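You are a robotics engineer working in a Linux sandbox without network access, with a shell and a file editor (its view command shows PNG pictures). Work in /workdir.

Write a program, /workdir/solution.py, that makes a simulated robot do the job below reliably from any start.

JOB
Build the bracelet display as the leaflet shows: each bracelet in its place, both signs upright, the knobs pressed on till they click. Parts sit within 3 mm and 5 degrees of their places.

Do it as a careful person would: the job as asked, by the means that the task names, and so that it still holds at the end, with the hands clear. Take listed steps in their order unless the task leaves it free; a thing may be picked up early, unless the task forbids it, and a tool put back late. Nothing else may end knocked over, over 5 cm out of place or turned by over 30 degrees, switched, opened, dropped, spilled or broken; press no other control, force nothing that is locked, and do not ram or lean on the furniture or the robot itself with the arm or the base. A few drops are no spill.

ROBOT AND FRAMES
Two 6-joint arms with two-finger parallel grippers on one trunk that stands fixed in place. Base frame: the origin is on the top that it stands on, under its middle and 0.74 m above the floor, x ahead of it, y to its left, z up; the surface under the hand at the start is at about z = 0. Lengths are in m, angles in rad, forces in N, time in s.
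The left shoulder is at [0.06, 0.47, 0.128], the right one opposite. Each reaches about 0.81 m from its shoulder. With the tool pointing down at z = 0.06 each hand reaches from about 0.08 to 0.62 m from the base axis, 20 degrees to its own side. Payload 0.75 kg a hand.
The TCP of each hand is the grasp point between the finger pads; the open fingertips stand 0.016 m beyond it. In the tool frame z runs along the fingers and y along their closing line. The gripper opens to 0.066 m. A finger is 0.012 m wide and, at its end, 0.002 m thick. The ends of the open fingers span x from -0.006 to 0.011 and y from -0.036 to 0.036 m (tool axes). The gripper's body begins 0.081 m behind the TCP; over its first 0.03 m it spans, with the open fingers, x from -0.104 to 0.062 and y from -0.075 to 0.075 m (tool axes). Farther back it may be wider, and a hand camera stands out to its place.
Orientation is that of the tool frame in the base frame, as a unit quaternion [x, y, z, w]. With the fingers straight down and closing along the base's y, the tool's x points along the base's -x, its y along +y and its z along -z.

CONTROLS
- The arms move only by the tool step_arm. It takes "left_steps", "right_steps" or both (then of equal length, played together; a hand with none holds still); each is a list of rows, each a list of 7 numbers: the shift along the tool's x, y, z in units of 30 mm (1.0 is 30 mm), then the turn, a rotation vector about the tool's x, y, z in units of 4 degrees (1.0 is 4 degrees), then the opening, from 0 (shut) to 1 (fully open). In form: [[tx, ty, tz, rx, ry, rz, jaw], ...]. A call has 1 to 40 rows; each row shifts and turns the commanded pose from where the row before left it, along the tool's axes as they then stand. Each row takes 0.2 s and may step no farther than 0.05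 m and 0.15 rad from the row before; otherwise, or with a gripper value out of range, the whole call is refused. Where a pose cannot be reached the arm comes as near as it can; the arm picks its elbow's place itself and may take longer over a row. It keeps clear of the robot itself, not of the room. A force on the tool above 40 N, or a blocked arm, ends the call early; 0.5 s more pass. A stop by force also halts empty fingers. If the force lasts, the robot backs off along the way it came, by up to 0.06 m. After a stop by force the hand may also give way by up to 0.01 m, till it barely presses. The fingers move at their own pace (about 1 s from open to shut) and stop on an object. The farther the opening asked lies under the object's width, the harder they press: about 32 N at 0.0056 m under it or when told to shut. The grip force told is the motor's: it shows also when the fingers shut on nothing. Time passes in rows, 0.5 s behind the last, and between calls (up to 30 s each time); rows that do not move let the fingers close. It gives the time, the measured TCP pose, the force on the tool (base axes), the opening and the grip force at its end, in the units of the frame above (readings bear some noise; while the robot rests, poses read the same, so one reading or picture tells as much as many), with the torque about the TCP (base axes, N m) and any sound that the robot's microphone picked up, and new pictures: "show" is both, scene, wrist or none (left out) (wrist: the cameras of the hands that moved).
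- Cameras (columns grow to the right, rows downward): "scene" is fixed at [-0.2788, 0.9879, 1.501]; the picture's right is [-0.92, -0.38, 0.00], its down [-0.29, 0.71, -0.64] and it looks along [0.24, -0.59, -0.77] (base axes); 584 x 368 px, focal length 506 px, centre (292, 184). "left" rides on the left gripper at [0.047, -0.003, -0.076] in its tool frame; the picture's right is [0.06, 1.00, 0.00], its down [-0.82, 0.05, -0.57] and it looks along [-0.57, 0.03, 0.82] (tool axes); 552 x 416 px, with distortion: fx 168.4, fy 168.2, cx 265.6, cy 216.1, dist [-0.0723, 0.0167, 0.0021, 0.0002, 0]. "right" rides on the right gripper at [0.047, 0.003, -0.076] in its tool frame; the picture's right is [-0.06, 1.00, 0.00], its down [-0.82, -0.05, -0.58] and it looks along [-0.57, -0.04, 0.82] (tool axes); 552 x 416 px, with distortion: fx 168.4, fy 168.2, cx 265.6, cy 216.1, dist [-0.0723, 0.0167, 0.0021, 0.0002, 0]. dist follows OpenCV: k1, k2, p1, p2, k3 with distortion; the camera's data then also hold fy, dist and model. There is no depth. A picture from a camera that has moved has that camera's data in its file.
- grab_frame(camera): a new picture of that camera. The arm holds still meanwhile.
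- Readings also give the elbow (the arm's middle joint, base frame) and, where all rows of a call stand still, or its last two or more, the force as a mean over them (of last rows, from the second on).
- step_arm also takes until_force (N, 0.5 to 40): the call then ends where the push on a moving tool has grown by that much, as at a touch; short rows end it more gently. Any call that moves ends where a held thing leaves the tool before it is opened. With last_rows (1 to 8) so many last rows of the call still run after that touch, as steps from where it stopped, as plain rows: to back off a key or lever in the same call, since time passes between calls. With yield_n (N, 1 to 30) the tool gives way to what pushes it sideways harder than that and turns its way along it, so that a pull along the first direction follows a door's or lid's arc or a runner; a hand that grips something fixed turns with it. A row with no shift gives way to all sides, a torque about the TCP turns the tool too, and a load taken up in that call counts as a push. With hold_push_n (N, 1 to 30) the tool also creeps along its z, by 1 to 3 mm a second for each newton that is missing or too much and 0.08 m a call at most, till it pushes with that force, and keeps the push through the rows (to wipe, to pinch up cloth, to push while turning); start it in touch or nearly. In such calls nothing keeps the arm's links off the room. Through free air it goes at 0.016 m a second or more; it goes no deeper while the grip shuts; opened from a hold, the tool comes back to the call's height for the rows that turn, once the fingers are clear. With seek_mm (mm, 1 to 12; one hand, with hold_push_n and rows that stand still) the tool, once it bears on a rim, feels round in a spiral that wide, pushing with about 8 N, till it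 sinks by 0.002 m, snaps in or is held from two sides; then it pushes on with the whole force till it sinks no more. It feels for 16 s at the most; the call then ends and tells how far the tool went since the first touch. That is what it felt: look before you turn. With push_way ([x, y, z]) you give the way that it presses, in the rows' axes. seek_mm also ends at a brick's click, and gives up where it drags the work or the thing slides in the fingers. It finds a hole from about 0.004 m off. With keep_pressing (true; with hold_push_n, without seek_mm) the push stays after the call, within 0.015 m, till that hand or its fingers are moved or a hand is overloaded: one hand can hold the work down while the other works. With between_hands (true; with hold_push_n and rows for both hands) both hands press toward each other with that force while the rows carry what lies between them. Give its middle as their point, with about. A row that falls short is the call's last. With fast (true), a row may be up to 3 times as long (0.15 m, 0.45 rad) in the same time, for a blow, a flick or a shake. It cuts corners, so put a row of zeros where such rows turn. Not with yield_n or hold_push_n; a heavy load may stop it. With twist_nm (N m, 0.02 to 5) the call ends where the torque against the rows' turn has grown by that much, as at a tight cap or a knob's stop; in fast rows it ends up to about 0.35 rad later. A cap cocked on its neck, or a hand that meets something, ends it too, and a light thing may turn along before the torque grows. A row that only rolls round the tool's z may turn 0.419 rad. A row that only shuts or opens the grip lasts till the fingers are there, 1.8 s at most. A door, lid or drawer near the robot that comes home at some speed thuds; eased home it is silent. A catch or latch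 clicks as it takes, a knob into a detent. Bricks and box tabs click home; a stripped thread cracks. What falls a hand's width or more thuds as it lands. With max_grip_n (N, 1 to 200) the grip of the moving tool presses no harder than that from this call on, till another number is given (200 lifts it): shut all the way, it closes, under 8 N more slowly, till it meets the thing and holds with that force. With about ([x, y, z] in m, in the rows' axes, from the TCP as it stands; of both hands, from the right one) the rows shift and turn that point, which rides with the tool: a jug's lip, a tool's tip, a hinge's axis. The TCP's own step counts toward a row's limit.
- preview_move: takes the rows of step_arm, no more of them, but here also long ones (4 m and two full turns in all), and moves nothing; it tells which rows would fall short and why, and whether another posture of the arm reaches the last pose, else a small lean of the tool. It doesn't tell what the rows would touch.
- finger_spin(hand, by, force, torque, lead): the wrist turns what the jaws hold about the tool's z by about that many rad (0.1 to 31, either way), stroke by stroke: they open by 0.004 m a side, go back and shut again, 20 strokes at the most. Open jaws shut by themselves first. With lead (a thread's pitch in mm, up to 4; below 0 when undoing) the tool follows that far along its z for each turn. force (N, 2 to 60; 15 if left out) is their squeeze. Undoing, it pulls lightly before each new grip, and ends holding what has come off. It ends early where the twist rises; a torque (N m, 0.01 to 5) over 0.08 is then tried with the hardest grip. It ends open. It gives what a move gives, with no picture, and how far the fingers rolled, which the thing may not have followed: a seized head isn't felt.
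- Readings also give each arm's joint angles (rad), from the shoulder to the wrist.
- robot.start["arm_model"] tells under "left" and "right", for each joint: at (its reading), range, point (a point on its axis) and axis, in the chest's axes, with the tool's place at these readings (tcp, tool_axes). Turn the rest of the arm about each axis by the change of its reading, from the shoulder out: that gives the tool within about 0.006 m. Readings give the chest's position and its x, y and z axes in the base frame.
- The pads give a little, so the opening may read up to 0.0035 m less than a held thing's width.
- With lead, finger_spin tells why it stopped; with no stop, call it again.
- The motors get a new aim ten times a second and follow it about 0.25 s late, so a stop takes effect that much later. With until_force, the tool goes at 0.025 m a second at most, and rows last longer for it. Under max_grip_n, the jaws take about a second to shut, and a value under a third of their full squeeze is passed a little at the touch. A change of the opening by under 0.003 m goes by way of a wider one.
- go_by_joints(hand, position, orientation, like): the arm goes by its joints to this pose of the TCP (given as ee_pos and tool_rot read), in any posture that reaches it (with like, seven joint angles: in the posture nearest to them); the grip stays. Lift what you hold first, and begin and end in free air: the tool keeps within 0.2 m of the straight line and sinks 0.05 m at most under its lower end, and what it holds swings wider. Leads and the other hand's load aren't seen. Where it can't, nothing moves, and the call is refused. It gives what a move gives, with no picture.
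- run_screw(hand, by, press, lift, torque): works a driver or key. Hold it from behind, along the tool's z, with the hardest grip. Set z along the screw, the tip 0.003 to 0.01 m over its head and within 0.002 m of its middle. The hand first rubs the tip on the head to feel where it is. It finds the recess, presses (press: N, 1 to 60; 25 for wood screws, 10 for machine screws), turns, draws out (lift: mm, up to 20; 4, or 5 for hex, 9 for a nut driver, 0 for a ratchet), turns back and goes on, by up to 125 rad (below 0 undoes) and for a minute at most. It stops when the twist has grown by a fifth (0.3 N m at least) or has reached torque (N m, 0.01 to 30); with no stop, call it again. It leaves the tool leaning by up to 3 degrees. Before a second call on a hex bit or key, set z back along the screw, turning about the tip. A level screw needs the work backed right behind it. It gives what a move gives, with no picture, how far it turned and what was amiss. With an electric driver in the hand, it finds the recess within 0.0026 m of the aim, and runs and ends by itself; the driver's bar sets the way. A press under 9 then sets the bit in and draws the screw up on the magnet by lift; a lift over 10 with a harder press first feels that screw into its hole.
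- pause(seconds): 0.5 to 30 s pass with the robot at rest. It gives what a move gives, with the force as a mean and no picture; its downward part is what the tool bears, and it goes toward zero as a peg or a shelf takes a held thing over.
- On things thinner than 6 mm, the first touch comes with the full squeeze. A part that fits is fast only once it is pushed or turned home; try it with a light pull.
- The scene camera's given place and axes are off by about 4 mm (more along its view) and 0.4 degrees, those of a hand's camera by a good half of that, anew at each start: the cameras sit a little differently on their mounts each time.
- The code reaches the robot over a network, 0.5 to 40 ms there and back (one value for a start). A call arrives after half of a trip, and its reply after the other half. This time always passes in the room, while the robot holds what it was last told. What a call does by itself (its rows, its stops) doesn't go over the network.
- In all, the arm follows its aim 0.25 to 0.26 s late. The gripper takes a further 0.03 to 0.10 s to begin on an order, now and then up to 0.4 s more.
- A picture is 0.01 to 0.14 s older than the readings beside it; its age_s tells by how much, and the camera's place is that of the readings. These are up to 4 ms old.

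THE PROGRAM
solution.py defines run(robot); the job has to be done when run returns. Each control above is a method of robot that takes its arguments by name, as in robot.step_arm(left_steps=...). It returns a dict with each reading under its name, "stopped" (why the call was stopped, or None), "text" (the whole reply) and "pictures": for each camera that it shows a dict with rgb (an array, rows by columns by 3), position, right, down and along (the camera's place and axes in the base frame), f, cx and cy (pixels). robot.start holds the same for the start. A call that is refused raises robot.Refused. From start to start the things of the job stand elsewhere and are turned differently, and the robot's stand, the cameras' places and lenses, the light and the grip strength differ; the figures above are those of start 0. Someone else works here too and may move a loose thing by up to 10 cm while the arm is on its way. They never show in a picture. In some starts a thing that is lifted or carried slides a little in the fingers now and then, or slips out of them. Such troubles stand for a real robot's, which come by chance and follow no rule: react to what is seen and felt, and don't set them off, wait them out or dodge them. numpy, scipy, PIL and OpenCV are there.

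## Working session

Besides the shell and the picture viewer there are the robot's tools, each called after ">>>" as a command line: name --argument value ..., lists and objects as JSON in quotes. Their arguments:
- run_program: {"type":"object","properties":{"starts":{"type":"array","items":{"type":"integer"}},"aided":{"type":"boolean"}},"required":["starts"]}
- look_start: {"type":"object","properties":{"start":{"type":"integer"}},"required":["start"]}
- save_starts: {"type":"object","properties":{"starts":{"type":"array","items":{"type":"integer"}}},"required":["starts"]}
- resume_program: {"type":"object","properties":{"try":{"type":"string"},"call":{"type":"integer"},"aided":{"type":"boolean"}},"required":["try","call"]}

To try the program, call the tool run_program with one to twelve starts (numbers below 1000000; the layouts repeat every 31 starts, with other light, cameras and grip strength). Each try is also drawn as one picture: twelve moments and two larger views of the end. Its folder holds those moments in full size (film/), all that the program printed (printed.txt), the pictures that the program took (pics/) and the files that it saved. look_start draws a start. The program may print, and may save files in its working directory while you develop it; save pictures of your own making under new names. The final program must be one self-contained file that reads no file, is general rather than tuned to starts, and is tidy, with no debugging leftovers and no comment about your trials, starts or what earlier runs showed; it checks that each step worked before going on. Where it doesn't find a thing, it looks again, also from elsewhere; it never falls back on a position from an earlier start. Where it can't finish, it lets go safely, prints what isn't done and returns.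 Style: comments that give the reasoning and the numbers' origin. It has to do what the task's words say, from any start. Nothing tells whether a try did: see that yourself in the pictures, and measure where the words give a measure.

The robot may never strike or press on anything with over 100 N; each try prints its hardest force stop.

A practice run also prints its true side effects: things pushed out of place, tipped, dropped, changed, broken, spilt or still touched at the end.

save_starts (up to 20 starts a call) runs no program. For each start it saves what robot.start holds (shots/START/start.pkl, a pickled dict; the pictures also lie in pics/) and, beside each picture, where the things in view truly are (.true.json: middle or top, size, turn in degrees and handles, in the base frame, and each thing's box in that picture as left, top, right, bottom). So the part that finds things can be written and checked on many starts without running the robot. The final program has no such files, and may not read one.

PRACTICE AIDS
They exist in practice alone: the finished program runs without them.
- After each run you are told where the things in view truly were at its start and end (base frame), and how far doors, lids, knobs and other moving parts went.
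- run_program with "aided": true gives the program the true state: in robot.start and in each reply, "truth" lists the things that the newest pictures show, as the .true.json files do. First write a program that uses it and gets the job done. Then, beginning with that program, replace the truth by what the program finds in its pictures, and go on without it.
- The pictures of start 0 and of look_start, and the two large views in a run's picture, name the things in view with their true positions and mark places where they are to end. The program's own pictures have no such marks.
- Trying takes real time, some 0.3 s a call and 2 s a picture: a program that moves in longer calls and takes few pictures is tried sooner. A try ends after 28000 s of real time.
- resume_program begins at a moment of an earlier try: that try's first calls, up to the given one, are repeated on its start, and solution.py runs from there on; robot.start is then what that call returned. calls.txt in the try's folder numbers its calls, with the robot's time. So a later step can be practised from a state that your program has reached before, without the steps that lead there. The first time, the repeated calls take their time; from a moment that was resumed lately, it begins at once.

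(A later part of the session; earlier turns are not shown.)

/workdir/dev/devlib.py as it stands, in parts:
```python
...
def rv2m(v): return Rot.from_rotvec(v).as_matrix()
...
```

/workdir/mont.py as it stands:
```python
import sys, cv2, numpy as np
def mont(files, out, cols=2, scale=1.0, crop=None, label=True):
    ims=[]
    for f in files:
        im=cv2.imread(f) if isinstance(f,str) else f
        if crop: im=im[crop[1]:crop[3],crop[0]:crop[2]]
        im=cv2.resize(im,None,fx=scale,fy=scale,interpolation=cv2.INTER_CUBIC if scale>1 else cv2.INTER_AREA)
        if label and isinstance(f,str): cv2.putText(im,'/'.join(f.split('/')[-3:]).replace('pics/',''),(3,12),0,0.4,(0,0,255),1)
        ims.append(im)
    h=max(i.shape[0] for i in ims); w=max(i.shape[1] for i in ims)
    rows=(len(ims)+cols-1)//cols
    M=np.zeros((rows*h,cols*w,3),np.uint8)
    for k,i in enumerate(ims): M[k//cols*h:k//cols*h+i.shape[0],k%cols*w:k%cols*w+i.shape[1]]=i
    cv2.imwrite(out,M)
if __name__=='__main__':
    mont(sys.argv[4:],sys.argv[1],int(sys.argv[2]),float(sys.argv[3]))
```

>>> run_program --starts '[0,1,2,4,35,47]'

```text
start 0: the program ran to its end; ended at 145 s after 41 calls; force stops 0; side effects: none; picture: runs/006_start0/film.png
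truly, at the start (base frame, m): display base middle [0.36, -0.08, 0.022], turned -90.0 degrees; display roll middle [0.28, 0.149, 0.049], turned 65.0 degrees; display roll middle [0.48, -0.207, 0.049], turned -15.0 degrees; purple bracelet middle [0.018, -0.137, 0.009], turned -16.0 degrees; teal bracelet middle [0.471, 0.236, 0.009], turned -14.0 degrees; pink bracelet middle [0.482, -0.449, 0.009], turned 26.0 degrees; yellow bracelet middle [0.455, 0.115, 0.009], turned -117.0 degrees; white bracelet middle [0.174, 0.138, 0.009], turned -90.0 degrees; grey bracelet middle [0.36, -0.272, 0.009], turned 23.0 degrees; top bar middle [0.2, -0.119, 0.019], turned 149.0 degrees; header sign middle [0.211, -0.382, 0.035], turned -115.0 degrees; price sign middle [0.156, -0.357, 0.03], turned -115.0 degrees; brass knob middle [0.354, 0.223, 0.011], turned -119.0 degrees; brass knob middle [0.237, 0.022, 0.011], turned 61.0 degrees; bar rest middle [0.193, -0.1, 0.006], turned -78.0 degrees; hand crank middle [0.404, 0.32, 0.031], turned -180.0 degrees
truly, at the end (base frame, m): display base middle [0.36, -0.08, 0.022], turned -90.0 degrees; display roll middle [0.28, 0.149, 0.049], turned 65.0 degrees; display roll middle [0.48, -0.207, 0.049], turned -15.0 degrees; purple bracelet middle [0.018, -0.137, 0.009], turned -16.0 degrees; teal bracelet middle [0.471, 0.236, 0.009], turned -14.0 degrees; pink bracelet middle [0.482, -0.449, 0.009], turned 26.0 degrees; yellow bracelet middle [0.455, 0.115, 0.009], turned -117.0 degrees; white bracelet middle [0.174, 0.138, 0.009], turned -90.0 degrees; grey bracelet middle [0.36, -0.272, 0.009], turned 23.0 degrees; top bar middle [0.2, -0.119, 0.019], turned 149.0 degrees; header sign middle [0.211, -0.382, 0.035], turned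 -115.0 degrees; price sign middle [0.156, -0.357, 0.03], turned -115.0 degrees; brass knob middle [0.354, 0.223, 0.011], turned -119.0 degrees; brass knob middle [0.237, 0.022, 0.011], turned 61.0 degrees; sign holder middle [0.183, -0.37, 0.01], turned -115.0 degrees; bar rest middle [0.193, -0.1, 0.006], turned -78.0 degrees
right cmd [ 0.3  -0.35  0.25] err mm [ 4.2  4.5 -6.4] dq [ 15.  33. -10.  -9.  -1.   9.] F [8.2, 4.4, 4.4] t 86.8 None 2.2
wall 191.75887537002563

start 1: the program ran to its end; ended at 142 s after 41 calls; force stops 0; side effects: none; picture: runs/006_start1/film.png
truly, at the start (base frame, m): display base middle [0.36, -0.08, 0.022], turned -90.0 degrees; display roll middle [0.331, 0.099, 0.049], turned -128.0 degrees; display roll middle [0.395, -0.488, 0.049], turned -115.0 degrees; purple bracelet middle [0.204, -0.208, 0.009], turned 177.0 degrees; teal bracelet middle [0.152, 0.125, 0.009], turned 76.0 degrees; pink bracelet middle [0.312, -0.274, 0.009], turned 80.0 degrees; yellow bracelet middle [0.363, 0.237, 0.009], turned -69.0 degrees; white bracelet middle [0.464, 0.107, 0.009], turned -1.0 degrees; grey bracelet middle [0.262, -0.474, 0.009], turned -71.0 degrees; top bar middle [0.162, -0.035, 0.02], turned 94.0 degrees; header sign middle [0.197, -0.332, 0.035], turned -113.0 degrees; price sign middle [0.142, -0.309, 0.03], turned -113.0 degrees; brass knob middle [0.522, 0.17, 0.011], turned 114.0 degrees; brass knob middle [0.468, 0.033, 0.011], turned 40.0 degrees; hand crank middle [0.404, 0.32, 0.031], turned -180.0 degrees; bar rest middle [0.196, -0.089, 0.006], turned -66.0 degrees
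truly, at the end (base frame, m): display base middle [0.36, -0.08, 0.022], turned -90.0 degrees; display roll middle [0.331, 0.099, 0.049], turned -128.0 degrees; display roll middle [0.395, -0.488, 0.049], turned -115.0 degrees; purple bracelet middle [0.204, -0.208, 0.009], turned 177.0 degrees; teal bracelet middle [0.152, 0.125, 0.009], turned 76.0 degrees; pink bracelet middle [0.312, -0.274, 0.009], turned 80.0 degrees; white bracelet middle [0.464, 0.107, 0.009], turned -1.0 degrees; grey bracelet middle [0.262, -0.474, 0.009], turned -71.0 degrees; top bar middle [0.162, -0.035, 0.02], turned 94.0 degrees; header sign middle [0.197, -0.332, 0.035], turned -113.0 degrees; price sign middle [0.142, -0.309, 0.03], turned -113.0 degrees; brass knob middle [0.522, 0.17, 0.011], turned 114.0 degrees; brass knob middle [0.468, 0.033, 0.011], turned 40.0 degrees; bar rest middle [0.196, -0.089, 0.006], turned -66.0 degrees; sign holder middle [0.17, -0.321, 0.01], turned -113.0 degrees; leaflet middle [0.625, -0.083, 0.133], turned -92.0 degrees
right cmd [ 0.3  -0.35  0.25] err mm [ 3.2  0.6 -9.7] dq [-4. 38. -3.  2.  9. -2.] F [1.7, 0.3, -6.5] t 86.0 None 2.03
wall 194.68584203720093

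start 2: the program ran to its end; ended at 143 s after 41 calls; force stops 0; side effects: none; picture: runs/006_start2/film.png
truly, at the start (base frame, m): display base middle [0.36, -0.08, 0.022], turned -90.0 degrees; display roll middle [0.366, 0.209, 0.049], turned 172.0 degrees; display roll middle [0.475, -0.104, 0.049], turned 64.0 degrees; purple bracelet middle [0.074, -0.25, 0.009], turned 64.0 degrees; teal bracelet middle [0.17, 0.088, 0.009], turned 51.0 degrees; pink bracelet middle [0.187, -0.211, 0.009], turned -85.0 degrees; yellow bracelet middle [0.499, 0.212, 0.009], turned -175.0 degrees; white bracelet middle [0.422, 0.104, 0.009], turned -105.0 degrees; grey bracelet middle [0.34, -0.269, 0.009], turned 3.0 degrees; top bar middle [0.151, -0.102, 0.019], turned -17.0 degrees; header sign middle [0.27, -0.388, 0.035], turned -102.0 degrees; price sign middle [0.212, -0.376, 0.03], turned -102.0 degrees; brass knob middle [0.305, 0.245, 0.011], turned -178.0 degrees; brass knob middle [0.191, 0.194, 0.011], turned 84.0 degrees; hand crank middle [0.404, 0.32, 0.031], turned -180.0 degrees; bar rest middle [0.184, -0.059, 0.006], turned -69.0 degrees
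truly, at the end (base frame, m): display base middle [0.36, -0.08, 0.022], turned -90.0 degrees; display roll middle [0.366, 0.209, 0.049], turned 172.0 degrees; display roll middle [0.475, -0.104, 0.049], turned 64.0 degrees; purple bracelet middle [0.074, -0.25, 0.009], turned 64.0 degrees; teal bracelet middle [0.17, 0.088, 0.009], turned 51.0 degrees; pink bracelet middle [0.187, -0.211, 0.009], turned -85.0 degrees; yellow bracelet middle [0.499, 0.212, 0.009], turned -175.0 degrees; white bracelet middle [0.422, 0.104, 0.009], turned -105.0 degrees; grey bracelet middle [0.34, -0.269, 0.009], turned 3.0 degrees; top bar middle [0.151, -0.102, 0.019], turned -17.0 degrees; header sign middle [0.27, -0.388, 0.035], turned -102.0 degrees; price sign middle [0.212, -0.376, 0.03], turned -102.0 degrees; brass knob middle [0.305, 0.245, 0.011], turned -178.0 degrees; brass knob middle [0.191, 0.194, 0.011], turned 84.0 degrees; bar rest middle [0.184, -0.059, 0.006], turned -69.0 degrees; sign holder middle [0.241, -0.382, 0.01], turned -102.0 degrees
right cmd [ 0.3  -0.35  0.25] err mm [ 2.7  0.9 -9.4] dq [-2. 35.  1.  2.  5. -4.] F [1.2, -0.1, -7.6] t 86.8 None 1.97
wall 176.53149700164795

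start 4: the program ran to its end; ended at 144 s after 41 calls; force stops 0; side effects: none; picture: runs/006_start4/film.png
truly, at the start (base frame, m): display base middle [0.36, -0.08, 0.022], turned -90.0 degrees; display roll middle [0.449, 0.222, 0.049], turned -43.0 degrees; display roll middle [0.501, -0.41, 0.049], turned 95.0 degrees; purple bracelet middle [0.404, -0.41, 0.009], turned 94.0 degrees; teal bracelet middle [0.215, 0.059, 0.009], turned 73.0 degrees; pink bracelet middle [0.411, -0.257, 0.009], turned -167.0 degrees; yellow bracelet middle [0.463, 0.102, 0.009], turned 123.0 degrees; white bracelet middle [0.136, 0.208, 0.009], turned 43.0 degrees; grey bracelet middle [0.21, -0.206, 0.009], turned 23.0 degrees; top bar middle [0.474, -0.105, 0.01], turned 71.0 degrees; header sign middle [0.297, -0.384, 0.035], turned -79.0 degrees; price sign middle [0.238, -0.396, 0.03], turned -79.0 degrees; brass knob middle [0.322, 0.139, 0.011], turned 57.0 degrees; brass knob middle [0.134, 0.028, 0.011], turned -180.0 degrees; hand crank middle [0.404, 0.32, 0.031], turned -180.0 degrees; bar rest middle [0.21, -0.08, 0.006], turned -90.0 degrees
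truly, at the end (base frame, m): display base middle [0.36, -0.08, 0.022], turned -90.0 degrees; display roll middle [0.449, 0.222, 0.049], turned -43.0 degrees; display roll middle [0.501, -0.41, 0.049], turned 95.0 degrees; purple bracelet middle [0.404, -0.41, 0.009], turned 94.0 degrees; teal bracelet middle [0.215, 0.059, 0.009], turned 73.0 degrees; pink bracelet middle [0.411, -0.257, 0.009], turned -167.0 degrees; yellow bracelet middle [0.463, 0.102, 0.009], turned 123.0 degrees; white bracelet middle [0.136, 0.208, 0.009], turned 43.0 degrees; grey bracelet middle [0.21, -0.206, 0.009], turned 23.0 degrees; top bar middle [0.474, -0.105, 0.01], turned 71.0 degrees; header sign middle [0.297, -0.384, 0.035], turned -79.0 degrees; price sign middle [0.238, -0.396, 0.03], turned -79.0 degrees; brass knob middle [0.322, 0.139, 0.011], turned 57.0 degrees; brass knob middle [0.134, 0.028, 0.011], turned -180.0 degrees; sign holder middle [0.267, -0.39, 0.01], turned -79.0 degrees; bar rest middle [0.21, -0.08, 0.006], turned -90.0 degrees
right cmd [ 0.3  -0.35  0.25] err mm [ 5.4  4.4 -5.3] dq [ 12.  37. -16.  -7.   4.   1.] F [7.8, 4.4, 4.7] t 86.5 None 1.26
wall 169.8386037349701

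start 35: the program ran to its end; ended at 143 s after 41 calls; force stops 0; side effects: none; picture: runs/006_start35/film.png
truly, at the start (base frame, m): display base middle [0.36, -0.08, 0.022], turned -90.0 degrees; display roll middle [0.449, 0.222, 0.049], turned -43.0 degrees; display roll middle [0.502, -0.41, 0.049], turned 95.0 degrees; purple bracelet middle [0.405, -0.41, 0.009], turned 94.0 degrees; teal bracelet middle [0.215, 0.06, 0.009], turned 73.0 degrees; pink bracelet middle [0.411, -0.256, 0.009], turned -167.0 degrees; yellow bracelet middle [0.463, 0.102, 0.009], turned 123.0 degrees; white bracelet middle [0.136, 0.208, 0.009], turned 43.0 degrees; grey bracelet middle [0.21, -0.206, 0.009], turned 23.0 degrees; top bar middle [0.474, -0.105, 0.01], turned 71.0 degrees; header sign middle [0.297, -0.384, 0.035], turned -79.0 degrees; price sign middle [0.238, -0.396, 0.03], turned -79.0 degrees; brass knob middle [0.322, 0.139, 0.011], turned 57.0 degrees; brass knob middle [0.134, 0.028, 0.011], turned -180.0 degrees; bar rest middle [0.21, -0.08, 0.006], turned -90.0 degrees; sign holder middle [0.267, -0.39, 0.01], turned -79.0 degrees
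truly, at the end (base frame, m): display base middle [0.36, -0.08, 0.022], turned -90.0 degrees; display roll middle [0.449, 0.222, 0.049], turned -43.0 degrees; display roll middle [0.502, -0.41, 0.049], turned 95.0 degrees; purple bracelet middle [0.405, -0.41, 0.009], turned 94.0 degrees; teal bracelet middle [0.215, 0.06, 0.009], turned 73.0 degrees; pink bracelet middle [0.411, -0.256, 0.009], turned -167.0 degrees; yellow bracelet middle [0.463, 0.102, 0.009], turned 123.0 degrees; white bracelet middle [0.136, 0.208, 0.009], turned 43.0 degrees; grey bracelet middle [0.21, -0.206, 0.009], turned 23.0 degrees; top bar middle [0.474, -0.105, 0.01], turned 71.0 degrees; header sign middle [0.297, -0.384, 0.035], turned -79.0 degrees; price sign middle [0.238, -0.396, 0.03], turned -79.0 degrees; brass knob middle [0.322, 0.139, 0.011], turned 57.0 degrees; brass knob middle [0.134, 0.028, 0.011], turned -180.0 degrees; bar rest middle [0.21, -0.08, 0.006], turned -90.0 degrees; sign holder middle [0.267, -0.39, 0.01], turned -79.0 degrees
right cmd [ 0.3  -0.35  0.25] err mm [  2.4   1.1 -10.7] dq [-2. 35.  2.  3.  4.  3.] F [0.7, -0.4, -6.9] t 87.5 None 1.56
wall 170.0526099205017

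start 47: the program ran to its end; ended at 145 s after 41 calls; force stops 0; side effects: none; picture: runs/006_start47/film.png
truly, at the start (base frame, m): display base middle [0.344, -0.094, 0.022], turned -90.0 degrees; display roll middle [0.39, 0.181, 0.049], turned -175.0 degrees; display roll middle [0.476, -0.055, 0.049], turned 32.0 degrees; purple bracelet middle [0.14, -0.284, 0.009], turned 3.0 degrees; teal bracelet middle [0.383, 0.096, 0.009], turned 154.0 degrees; pink bracelet middle [0.406, -0.342, 0.009], turned 10.0 degrees; yellow bracelet middle [0.551, 0.213, 0.009], turned 167.0 degrees; white bracelet middle [0.207, 0.229, 0.009], turned -133.0 degrees; grey bracelet middle [0.086, -0.121, 0.009], turned -1.0 degrees; top bar middle [0.185, 0.066, 0.01], turned -148.0 degrees; header sign middle [0.292, -0.363, 0.035], turned -79.0 degrees; price sign middle [0.233, -0.374, 0.03], turned -79.0 degrees; brass knob middle [0.328, 0.175, 0.011], turned -153.0 degrees; brass knob middle [0.467, 0.044, 0.011], turned -77.0 degrees; bar rest middle [0.21, -0.08, 0.006], turned -90.0 degrees; hand crank middle [0.404, 0.32, 0.031], turned -180.0 degrees
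truly, at the end (base frame, m): display base middle [0.344, -0.094, 0.022], turned -90.0 degrees; display roll middle [0.39, 0.181, 0.049], turned -175.0 degrees; display roll middle [0.476, -0.055, 0.049], turned 32.0 degrees; purple bracelet middle [0.14, -0.284, 0.009], turned 3.0 degrees; teal bracelet middle [0.383, 0.096, 0.009], turned 154.0 degrees; pink bracelet middle [0.406, -0.342, 0.009], turned 10.0 degrees; yellow bracelet middle [0.551, 0.213, 0.009], turned 167.0 degrees; white bracelet middle [0.207, 0.229, 0.009], turned -133.0 degrees; grey bracelet middle [0.086, -0.121, 0.009], turned -1.0 degrees; top bar middle [0.185, 0.066, 0.01], turned -148.0 degrees; header sign middle [0.292, -0.363, 0.035], turned -79.0 degrees; price sign middle [0.233, -0.374, 0.03], turned -79.0 degrees; brass knob middle [0.328, 0.175, 0.011], turned -153.0 degrees; brass knob middle [0.467, 0.044, 0.011], turned -77.0 degrees; sign holder middle [0.263, -0.369, 0.01], turned -79.0 degrees; bar rest middle [0.21, -0.08, 0.006], turned -90.0 degrees
right cmd [ 0.3  -0.35  0.25] err mm [ 5.   3.8 -5.9] dq [  9.  36. -13.  -7.   5.   5.] F [7.9, 4.4, 3.1] t 86.9 None 1.62
wall 170.1591260433197
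```

```bash
cd /workdir; ls runs
```

```text
003_start1
004_start0
005_start0
005_start1
006_start0
006_start1
006_start2
006_start35
006_start4
006_start47
```

View /workdir/tmp/a.png

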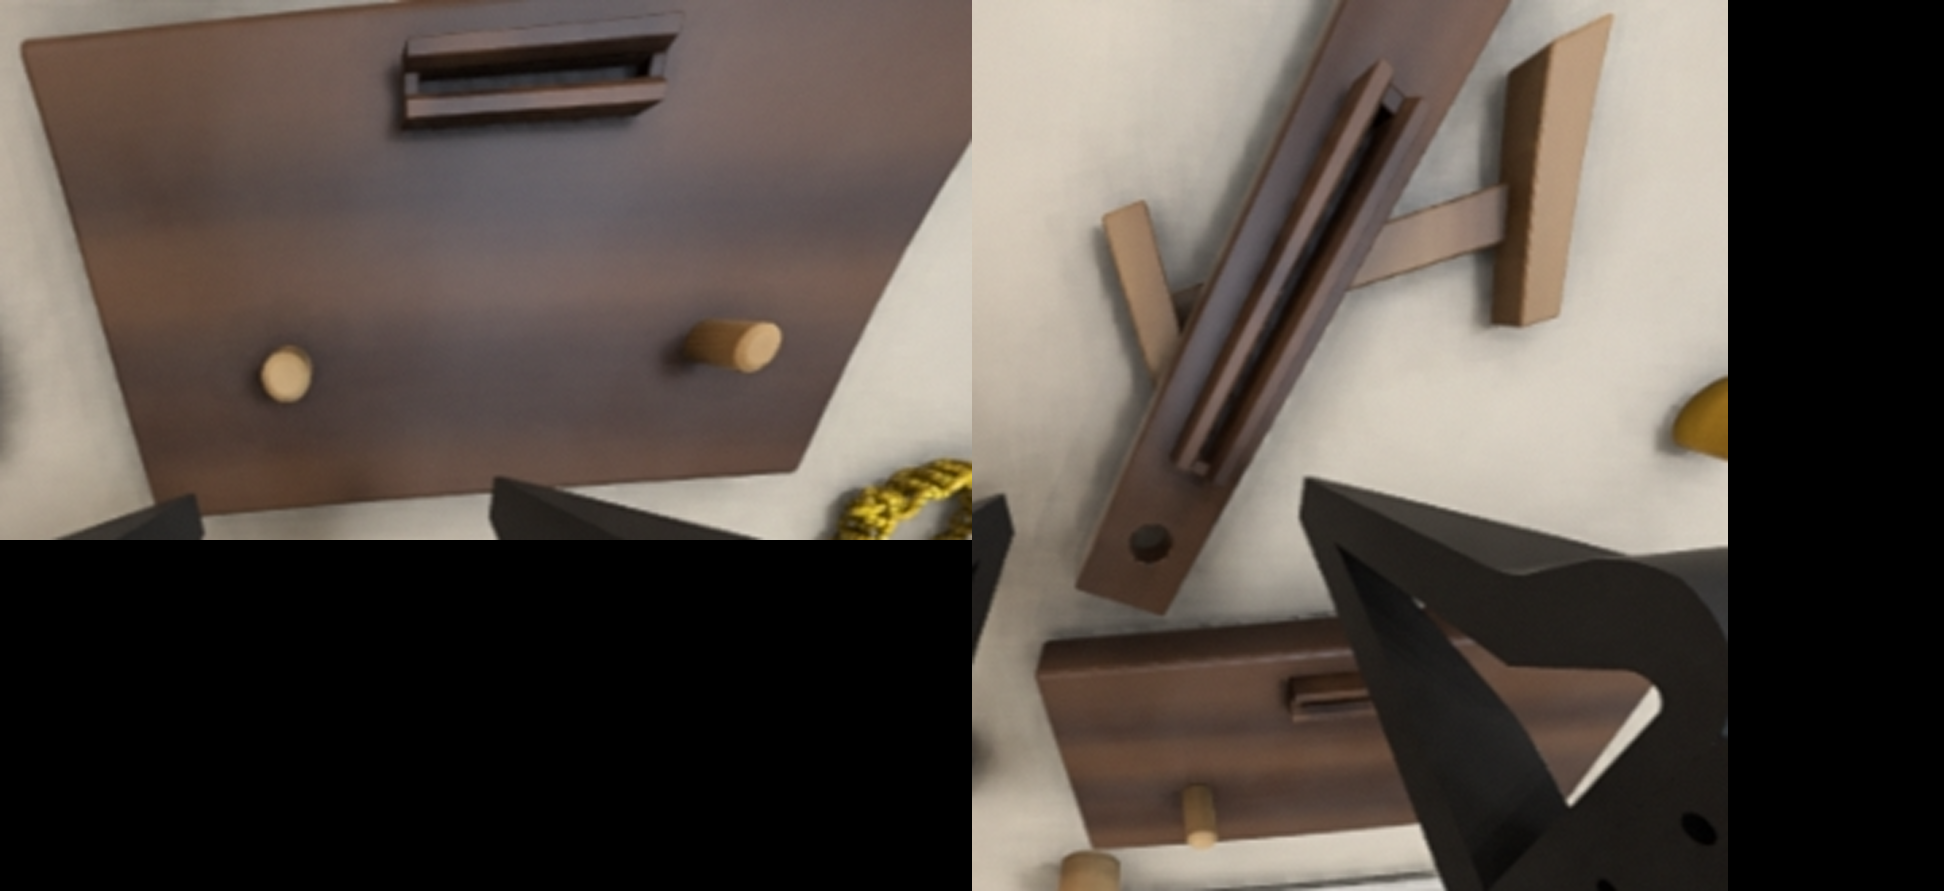

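View /workdir/tmp/b.png

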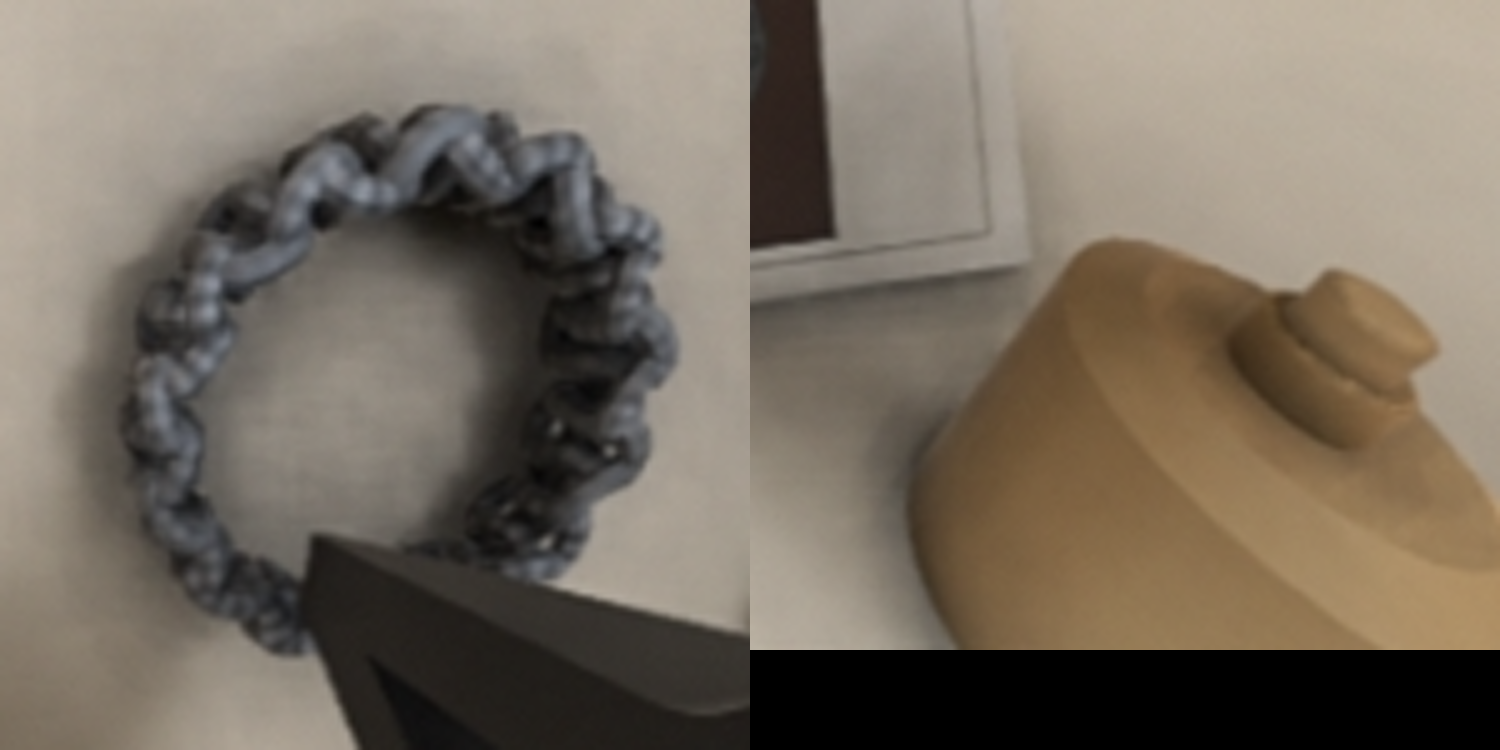

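```bash
cd /workdir
python3 - <<'E'
import sys; sys.path.insert(0,'/workdir/dev')
from devlib import *
np.set_printoptions(linewidth=200,suppress=True,precision=3)
for s in range(0,31,3):
    st=pickle.load(open(f'shots/{s}/start.pkl','rb'))
    for side in ('right',):
        c=st['pictures'][side]; R=Rot.from_quat(st[side+'_tool_rot']).as_matrix(); p=np.array(st[side+'_ee_pos'])
        print(s,side,(R.T@(c['position']-p))*1e3,R.T@c['right'],R.T@c['along'],c['f'],c['fy'],c['cx'],c['cy'],c['dist'],c['rgb'].shape,st['arm_model'][side]['point'][1],st['chest position'])
E
```

```text
0 right [ 46.4     2.387 -75.452] [-0.059  0.998  0.001] [-0.573 -0.035  0.819] 168.4 168.2 265.6 216.1 [-0.072  0.017  0.002  0.     0.   ] (416, 552, 3) [0.06, -0.47, 0.0] [-0.0001, 0.0001, 0.1278]
3 right [ 46.351   1.889 -75.631] [-0.06   0.998 -0.002] [-0.573 -0.033  0.819] 168.4 168.2 265.6 216.1 [-0.072  0.017  0.002  0.     0.   ] (416, 552, 3) [0.06, -0.47, 0.0] [0.0, -0.0002, 0.128]
6 right [ 47.365   3.254 -75.637] [-0.059  0.998  0.   ] [-0.574 -0.034  0.818] 168.4 168.2 265.6 216.1 [-0.072  0.017  0.002  0.     0.   ] (416, 552, 3) [0.06, -0.47, 0.0] [0.0, -0.0, 0.128]
9 right [ 48.689   3.549 -74.435] [-0.059  0.998 -0.   ] [-0.572 -0.034  0.819] 168.4 168.2 265.6 216.1 [-0.072  0.017  0.002  0.     0.   ] (416, 552, 3) [0.06, -0.47, 0.0] [0.0001, 0.0, 0.1281]
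12 right [ 46.597   3.288 -75.358] [-0.059  0.998 -0.001] [-0.577 -0.033  0.816] 168.4 168.2 265.6 216.1 [-0.072  0.017  0.002  0.     0.   ] (416, 552, 3) [0.06, -0.47, 0.0] [0.0001, 0.0, 0.128]
15 right [ 47.393   2.635 -75.34 ] [-0.06   0.998  0.001] [-0.572 -0.036  0.819] 168.4 168.2 265.6 216.1 [-0.072  0.017  0.002  0.     0.   ] (416, 552, 3) [0.06, -0.47, 0.0] [-0.0001, -0.0, 0.128]
18 right [ 47.446   3.341 -75.438] [-0.059  0.998  0.001] [-0.573 -0.035  0.819] 168.4 168.2 265.6 216.1 [-0.072  0.017  0.002  0.     0.   ] (416, 552, 3) [0.06, -0.47, 0.0] [-0.0, 0.0001, 0.1281]
21 right [ 47.146   3.589 -75.449] [-0.06   0.998  0.001] [-0.573 -0.035  0.819] 168.4 168.2 265.6 216.1 [-0.072  0.017  0.002  0.     0.   ] (416, 552, 3) [0.06, -0.47, 0.0] [0.0001, -0.0001, 0.128]
24 right [ 46.545   2.99  -75.148] [-0.061  0.998 -0.   ] [-0.574 -0.035  0.818] 168.4 168.2 265.6 216.1 [-0.072  0.017  0.002  0.     0.   ] (416, 552, 3) [0.06, -0.47, 0.0] [-0.0002, 0.0001, 0.1278]
27 right [ 45.998   2.537 -75.263] [-0.061  0.998 -0.001] [-0.576 -0.034  0.817] 168.4 168.2 265.6 216.1 [-0.072  0.017  0.002  0.     0.   ] (416, 552, 3) [0.06, -0.47, 0.0] [0.0001, 0.0, 0.128]
30 right [ 47.048   2.392 -75.329] [-0.06   0.998 -0.001] [-0.573 -0.034  0.819] 168.4 168.2 265.6 216.1 [-0.072  0.017  0.002  0.     0.   ] (416, 552, 3) [0.06, -0.47, 0.0] [-0.0001, 0.0, 0.128]
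```

```bash
cd /workdir; python3 - <<'E'
import cv2, numpy as np
from mont import mont
for side in ('right','left'):
    ims=np.array([cv2.imread(f'shots/{s}/pics/000_{side}.png') for s in range(31)])
    g=ims.max(3).astype(np.float32); g/=np.percentile(g.reshape(31,-1),80,axis=1)[:,None,None]
    m=(g<0.45).mean(0)
    cv2.imwrite(f'tmp/m_{side}.png',(m*255).astype(np.uint8))
mont(['tmp/m_right.png','tmp/m_left.png'],'tmp/a.png',2,1.5,crop=(0,150,552,416))
E
```

```text
(no output)
```

View /workdir/tmp/a.png

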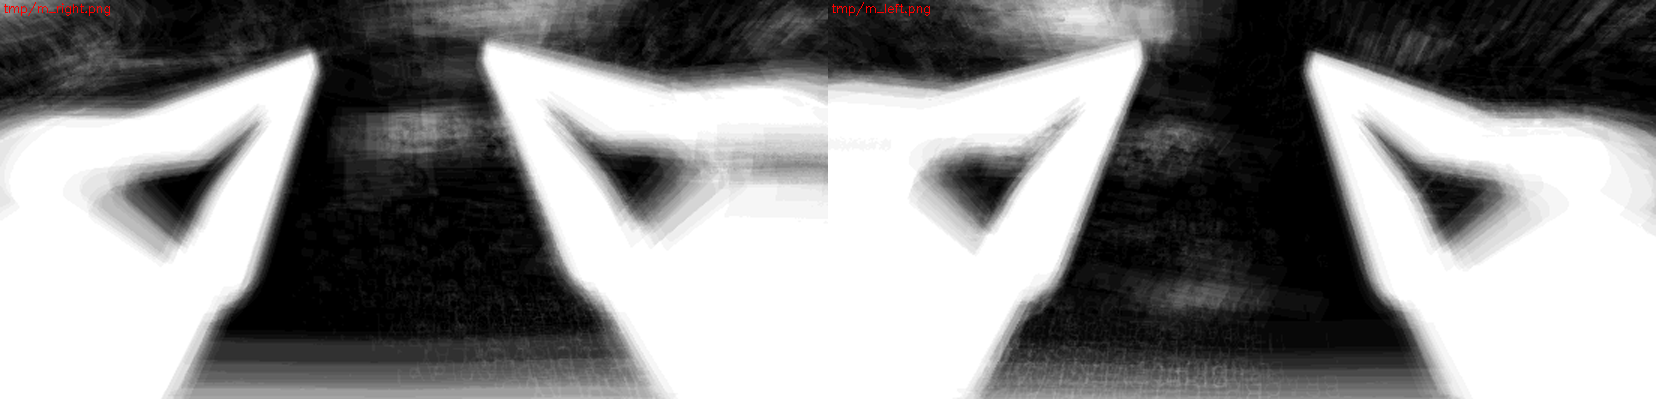

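```bash
cd /workdir; cat > dev/vis0.py <<'E'
import sys; sys.path.insert(0,'/workdir/dev')
from devlib import *
import cv2
class View:
    def __init__(s,pic):
        s.rgb=pic['rgb']; s.im=s.rgb.astype(np.float32); s.t=np.array(pic['position'],float)
        s.R=Rot.from_matrix(np.array([pic['right'],pic['down'],pic['along']]).T).as_matrix()
        s.f=np.array([pic['f'],pic.get('fy',pic['f'])]); s.c=np.array([pic['cx'],pic['cy']]); s.d=np.array(pic.get('dist',np.zeros(5)))
    def pix(s,Pc):
        z=np.maximum(Pc[...,2],1e-4); x=Pc[...,0]/z; y=Pc[...,1]/z; r2=x*x+y*y; k1,k2,p1,p2,k3=s.d
        a=1+r2*(k1+r2*(k2+r2*k3))
        return np.stack([x*a+2*p1*x*y+p2*(r2+2*x*x),y*a+p1*(r2+2*y*y)+2*p2*x*y],-1)*s.f+s.c
    def proj(s,P): return s.pix((np.asarray(P)-s.t)@s.R)
    def ray(s,uv):
        K=np.array([[s.f[0],0,s.c[0]],[0,s.f[1],s.c[1]],[0,0,1]])
        n=cv2.undistortPointsIter(np.array(uv,float).reshape(-1,1,2),K,s.d,None,None,(cv2.TERM_CRITERIA_COUNT,30,0))[:,0]
        return np.c_[n,np.ones(len(n))]
    def onplane(s,uv,z):
        d=s.ray(uv)@s.R.T; return s.t+d*((z-s.t[2])/d[:,2])[:,None]
def sample(im,uv):
    return cv2.remap(im,uv[...,0].astype(np.float32),uv[...,1].astype(np.float32),cv2.INTER_CUBIC,borderMode=cv2.BORDER_REPLICATE)
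def find_edges(chan,uv,n,L,mask=None,thr=0.06):
    """strongest rise of chan along n"""
    ts=np.arange(-L-1,L+1.01,0.5); pts=uv[:,None]+ts[None,:,None]*n[:,None]
    pr=sample(chan,pts); g=pr[:,4:]-pr[:,:-4]; tt=ts[2:-2]
    k=np.argmax(g*(1-0.3*np.abs(tt)/L),1); k=np.clip(k,1,len(tt)-2); i=np.arange(len(k))
    a,b,c=g[i,k-1],g[i,k],g[i,k+1]; den=a-2*b+c
    off=tt[k]+0.5*np.clip(np.where(den<0,0.5*(a-c)/np.minimum(den,-1e-9),0),-1,1)
    e=uv+off[:,None]*n; h,w=chan.shape
    ok=(b>thr)&(e[:,0]>3)&(e[:,0]<w-4)&(e[:,1]>3)&(e[:,1]<h-4)&(np.abs(off)<L-1)
    if mask is not None:
        ok&=mask[np.clip(e[:,1].astype(int),0,h-1),np.clip(e[:,0].astype(int),0,w-1)]==0
        ok&=mask[np.clip(uv[:,1].astype(int),0,h-1),np.clip(uv[:,0].astype(int),0,w-1)]==0
    return e,ok
def unit(v): return v/np.linalg.norm(v,axis=-1,keepdims=True)
def rbox_sil(c,half,r,cam,n=24,sel=None):
    """silhouette of a rounded box; returns pts, outward dirs"""
    P=[];N=[];S=[]; h=np.array(half)-r; rel=cam-c; k=0
    for a in range(3):
        b,d=(a+1)%3,(a+2)%3
        for sb in (-1,1):
            for sd in (-1,1):
                k+=1
                e=np.zeros(3); e[b]=sb*h[b]; e[d]=sd*h[d]
                v=rel-e; v[a]=0; D=np.linalg.norm(v); u=v/D; ax=np.eye(3)[a]; w=np.cross(ax,u)
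                for sg in (-1,1):
                    nn=u*r/D+sg*w*np.sqrt(1-(r/D)**2)
                    if (sel is None and nn[b]*sb>0 and nn[d]*sd>0) or (sel is not None and (k,sg) in sel):
                        m=max(2,int(n*half[a]/max(half))); tt=np.linspace(-.92,.92,m)[:,None]*h[a]*ax
                        P.append(c+e+tt+r*nn); N.append(np.c_[np.tile(nn,(m,1)),np.tile(ax,(m,1))]); S.append((k,sg))
    return np.vstack(P),np.vstack(N),S
def normals(v,P,N):
    uv=v.proj(P); t=unit(v.proj(P+1e-4*N[:,3:])-uv); n=np.c_[t[:,1],-t[:,0]]; o=v.proj(P+1e-4*N[:,:3])-uv
    return uv,n*np.sign((n*o).sum(1))[:,None]
E
cat > dev/an2.py <<'E'
from vis0 import *
from scipy.optimize import least_squares
import copy
np.set_printoptions(linewidth=200,suppress=True,precision=2)
ang=np.linspace(0,2*np.pi,12,endpoint=False); CIR=np.c_[np.cos(ang),np.sin(ang),0*ang]; CT=np.c_[-np.sin(ang),np.cos(ang),0*ang]
def model(g,cam,C,sel=None):
    H,r,px,py,pr,pz=g[:6]
    P,N,S=rbox_sil(C+[0,0,H/2],[.06,.115,H/2],r,cam,sel=sel)
    return P,N,S
def pegs(g,C):
    H,r,px,py,pr,pz=g[:6]
    return np.vstack([C+[px,s*py,pz]+pr*CIR for s in (-1,1)]),np.tile(np.c_[-CIR,CT],(2,1))
def pegside(g,C,cam):
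    H,r,px,py,pr,pz,R=g[:7]; P=[];N=[]
    for s in (-1,1):
        c=C+[px,s*py,0]; v=cam-c; v[2]=0; D=np.linalg.norm(v); u=v/D; w=np.cross([0,0,1],u)
        for sg in (-1,1):
            k=min(R/D,.99); nn=u*k+sg*w*np.sqrt(1-k*k)
            for z in (.031,.034,.037,.040): P.append(c+R*nn+[0,0,z]); N.append(np.r_[-nn,0,0,1])
    return np.array(P),np.array(N)
def moved(v,x):
    w=copy.copy(v); w.t=v.t+x[:3]; w.R=rv2m(x[3:])@v.R; return w
def fitview(v,mask,g,C):
    ch=np.log(v.im.mean(2)+20); x=np.zeros(6)
    for L,usep in ((24,0),(16,0),(8,0),(5,1),(3,1),(3,1)):
        w=moved(v,x); P,N,S=model(g,w.t,C)
        if usep:
            P2,N2=pegside(g,C,w.t); P=np.vstack([P,P2]); N=np.vstack([N,N2])
        uv,n=normals(w,P,N); e,ok=find_edges(ch,uv,n,L,mask,0.15)
        f=lambda x:np.r_[((moved(v,x).proj(P[ok])-e[ok])*n[ok]).sum(1),x[:3]/.03,x[3:]/.1]
        r=least_squares(f,x,loss='cauchy',f_scale=max(.4,L/6),x_scale=.01); x=r.x
    res=r.fun[:-6]; 
    return x,dict(e=e,n=n,ok=ok,S=S,rms=np.median(abs(res)),cnt=(abs(res)<.7).sum(),J=r.jac)
if __name__=='__main__':
    g=np.array([.02,.002,.02,.065,.005,.044,.006])
    out=[]
    for run,C in (('0',[.36,-.08,0]),('1',[.36,-.08,0]),('2',[.36,-.08,0]),('4',[.36,-.08,0]),('35',[.36,-.08,0]),('47',[.344,-.094,0])):
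        C=np.array(C,float); log=pickle.load(open(f'runs/006_start{run}/log.pkl','rb'))
        masks={}
        for side in ('right','left'):
            a=np.array([r['pictures'][side]['rgb'].max(2) for n,k,r,_ in log if side in r.get('pictures',{})])
            m=(np.percentile(a,85,axis=0)<110).astype(np.uint8); masks[side]=cv2.dilate(m,np.ones((9,9)))
        for n,k,r,note in log[1:]:
            for side,pic in r.get('pictures',{}).items():
                v=View(pic); x,info=fitview(v,masks[side],g,C)
                out.append(dict(run=run,side=side,v=v,x=x,info=info,C=C,r={a:b for a,b in r.items() if a!='pictures'},note=note,start=log[0][2]))
                if run=='0': print(side,x[:3]*1e3,np.degrees(x[3:]),round(info['rms'],2),info['cnt'])
    from mont import mont
    ims=[]
    for o in out[:12]:
        w=moved(o['v'],o['x']); im=cv2.resize(w.rgb[:,:,::-1],None,fx=2,fy=2,interpolation=cv2.INTER_CUBIC)
        for P in (model(g,w.t,o['C'])[0],pegs(g,o['C'])[0]):
            for u in w.proj(P): cv2.circle(im,tuple((u*2+.5).round().astype(int)),1,(0,255,0),-1)
        ims.append(im[:500,200:900])
    mont(ims[:6],'tmp/a.png',3,.9)
    pickle.dump(out,open('tmp/basefits.pkl','wb'))
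E
PYTHONPATH=dev:. python3 dev/an2.py
```

```text
Traceback (most recent call last):
  File "/workdir/dev/an2.py", line 1, in <module>
    from vis0 import *
  File "/workdir/dev/vis0.py", line 3, in <module>
    import cv2
ModuleNotFoundError: No module named 'cv2'
```

View /workdir/tmp/a.png

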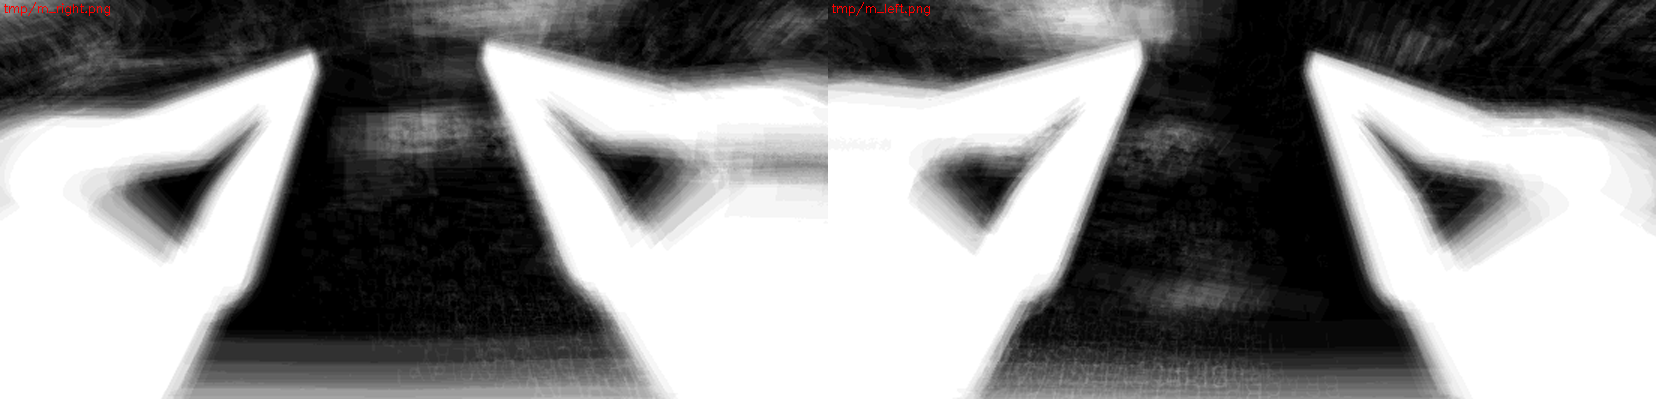

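```bash
cd /workdir; cp mont.py dev/; python3 dev/an2.py
```

```text
right [-7.93 -0.48  7.64] [ 0.64  2.11 -0.5 ] 0.06 66
right [-10.25  -6.79  -5.78] [ 0.51  1.1  -0.11] 0.09 63
right [ 0.86 -5.38  2.44] [ 0.86  2.77 -0.51] 0.06 67
right [ 0.04 -5.59  6.64] [ 1.54  2.25 -0.07] 0.04 64
right [ 4.09 -4.39  2.98] [ 2.46  2.62 -0.44] 0.05 51
right [-2.36 -4.67 -0.44] [ 1.11  2.04 -0.61] 0.06 65
right [-2.67 -7.16  2.5 ] [ 0.56  2.41 -0.55] 0.07 84
right [ -5.13 -13.31  -4.36] [ 4.35  1.14 -0.88] 0.12 64
right [-0.39 -8.49  5.36] [1.49 2.73 0.31] 0.07 73
right [-5.01 -8.71 -0.25] [ 1.09  1.59 -0.76] 0.09 69
right [-2.73 -3.24  1.44] [-0.38  2.27 -1.14] 0.11 81
right [-1.41 -3.76  5.43] [1.37 2.4  0.26] 0.07 68
right [ 2.85 -4.53  2.54] [ 2.8   2.38 -0.09] 0.11 65
right [ 3.2  -4.06  3.64] [ 3.16  1.75 -0.42] 0.07 73
right [-6.81 -8.24  2.78] [1.07 1.77 0.07] 0.09 81
right [35.89 -3.18 10.63] [ 0.85 10.72 -0.29] 0.1 62
right [-8.02 -1.22 -2.54] [-1.    2.03 -1.23] 0.06 80
right [-0.98 -6.73 -0.04] [ 2.82  1.72 -0.09] 0.06 58
right [-0.5  -5.89  0.41] [ 1.15  2.46 -0.62] 0.07 65
right [-3.43 -5.7   0.16] [ 0.27  2.11 -1.63] 0.13 74
right [ 1.4  -8.16  4.55] [ 1.73  2.98 -0.09] 0.07 67
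right [-2.78 -4.85  0.58] [-0.12  2.48 -0.87] 0.05 68
right [ 1.67 -4.81  7.93] [ 2.89  1.23 -0.09] 0.07 75
right [-2.33 -4.68  3.32] [ 1.26  2.28 -0.56] 0.09 72
left [-3.47  7.14  4.08] [-0.53  0.94 -0.5 ] 0.1 56
left [0.38 8.6  3.5 ] [-0.98  1.81 -0.17] 0.09 71
left [1.97 9.71 5.6 ] [-0.2   1.99 -0.58] 0.09 70
left [-1.96  6.7   4.16] [ 0.1   1.26 -0.32] 0.08 68
left [ -5.9    7.59 -11.8 ] [ 0.35 -1.36  0.8 ] 0.08 56
left [3.18 6.98 3.59] [-0.26  2.3  -0.52] 0.05 60
left [2.02 9.94 4.28] [-0.92  2.02 -0.4 ] 0.08 70
left [59.36  3.06 21.3 ] [ 0.68 12.8   0.3 ] 0.11 60
left [4.29 7.36 3.88] [-0.47  2.82 -0.1 ] 0.08 50
left [-1.04  8.27  2.27] [0.18 1.65 0.62] 0.16 65
left [-6.24 11.81 -2.1 ] [ 0.11  0.31 -0.43] 0.1 70
left [-2.24 10.6  -0.15] [-0.1   0.89 -0.06] 0.09 80
left [26.36 11.92 11.22] [-0.25  9.01  0.29] 0.1 59
left [ 4.24 17.55 10.96] [-0.08  2.7  -0.14] 0.07 76
```

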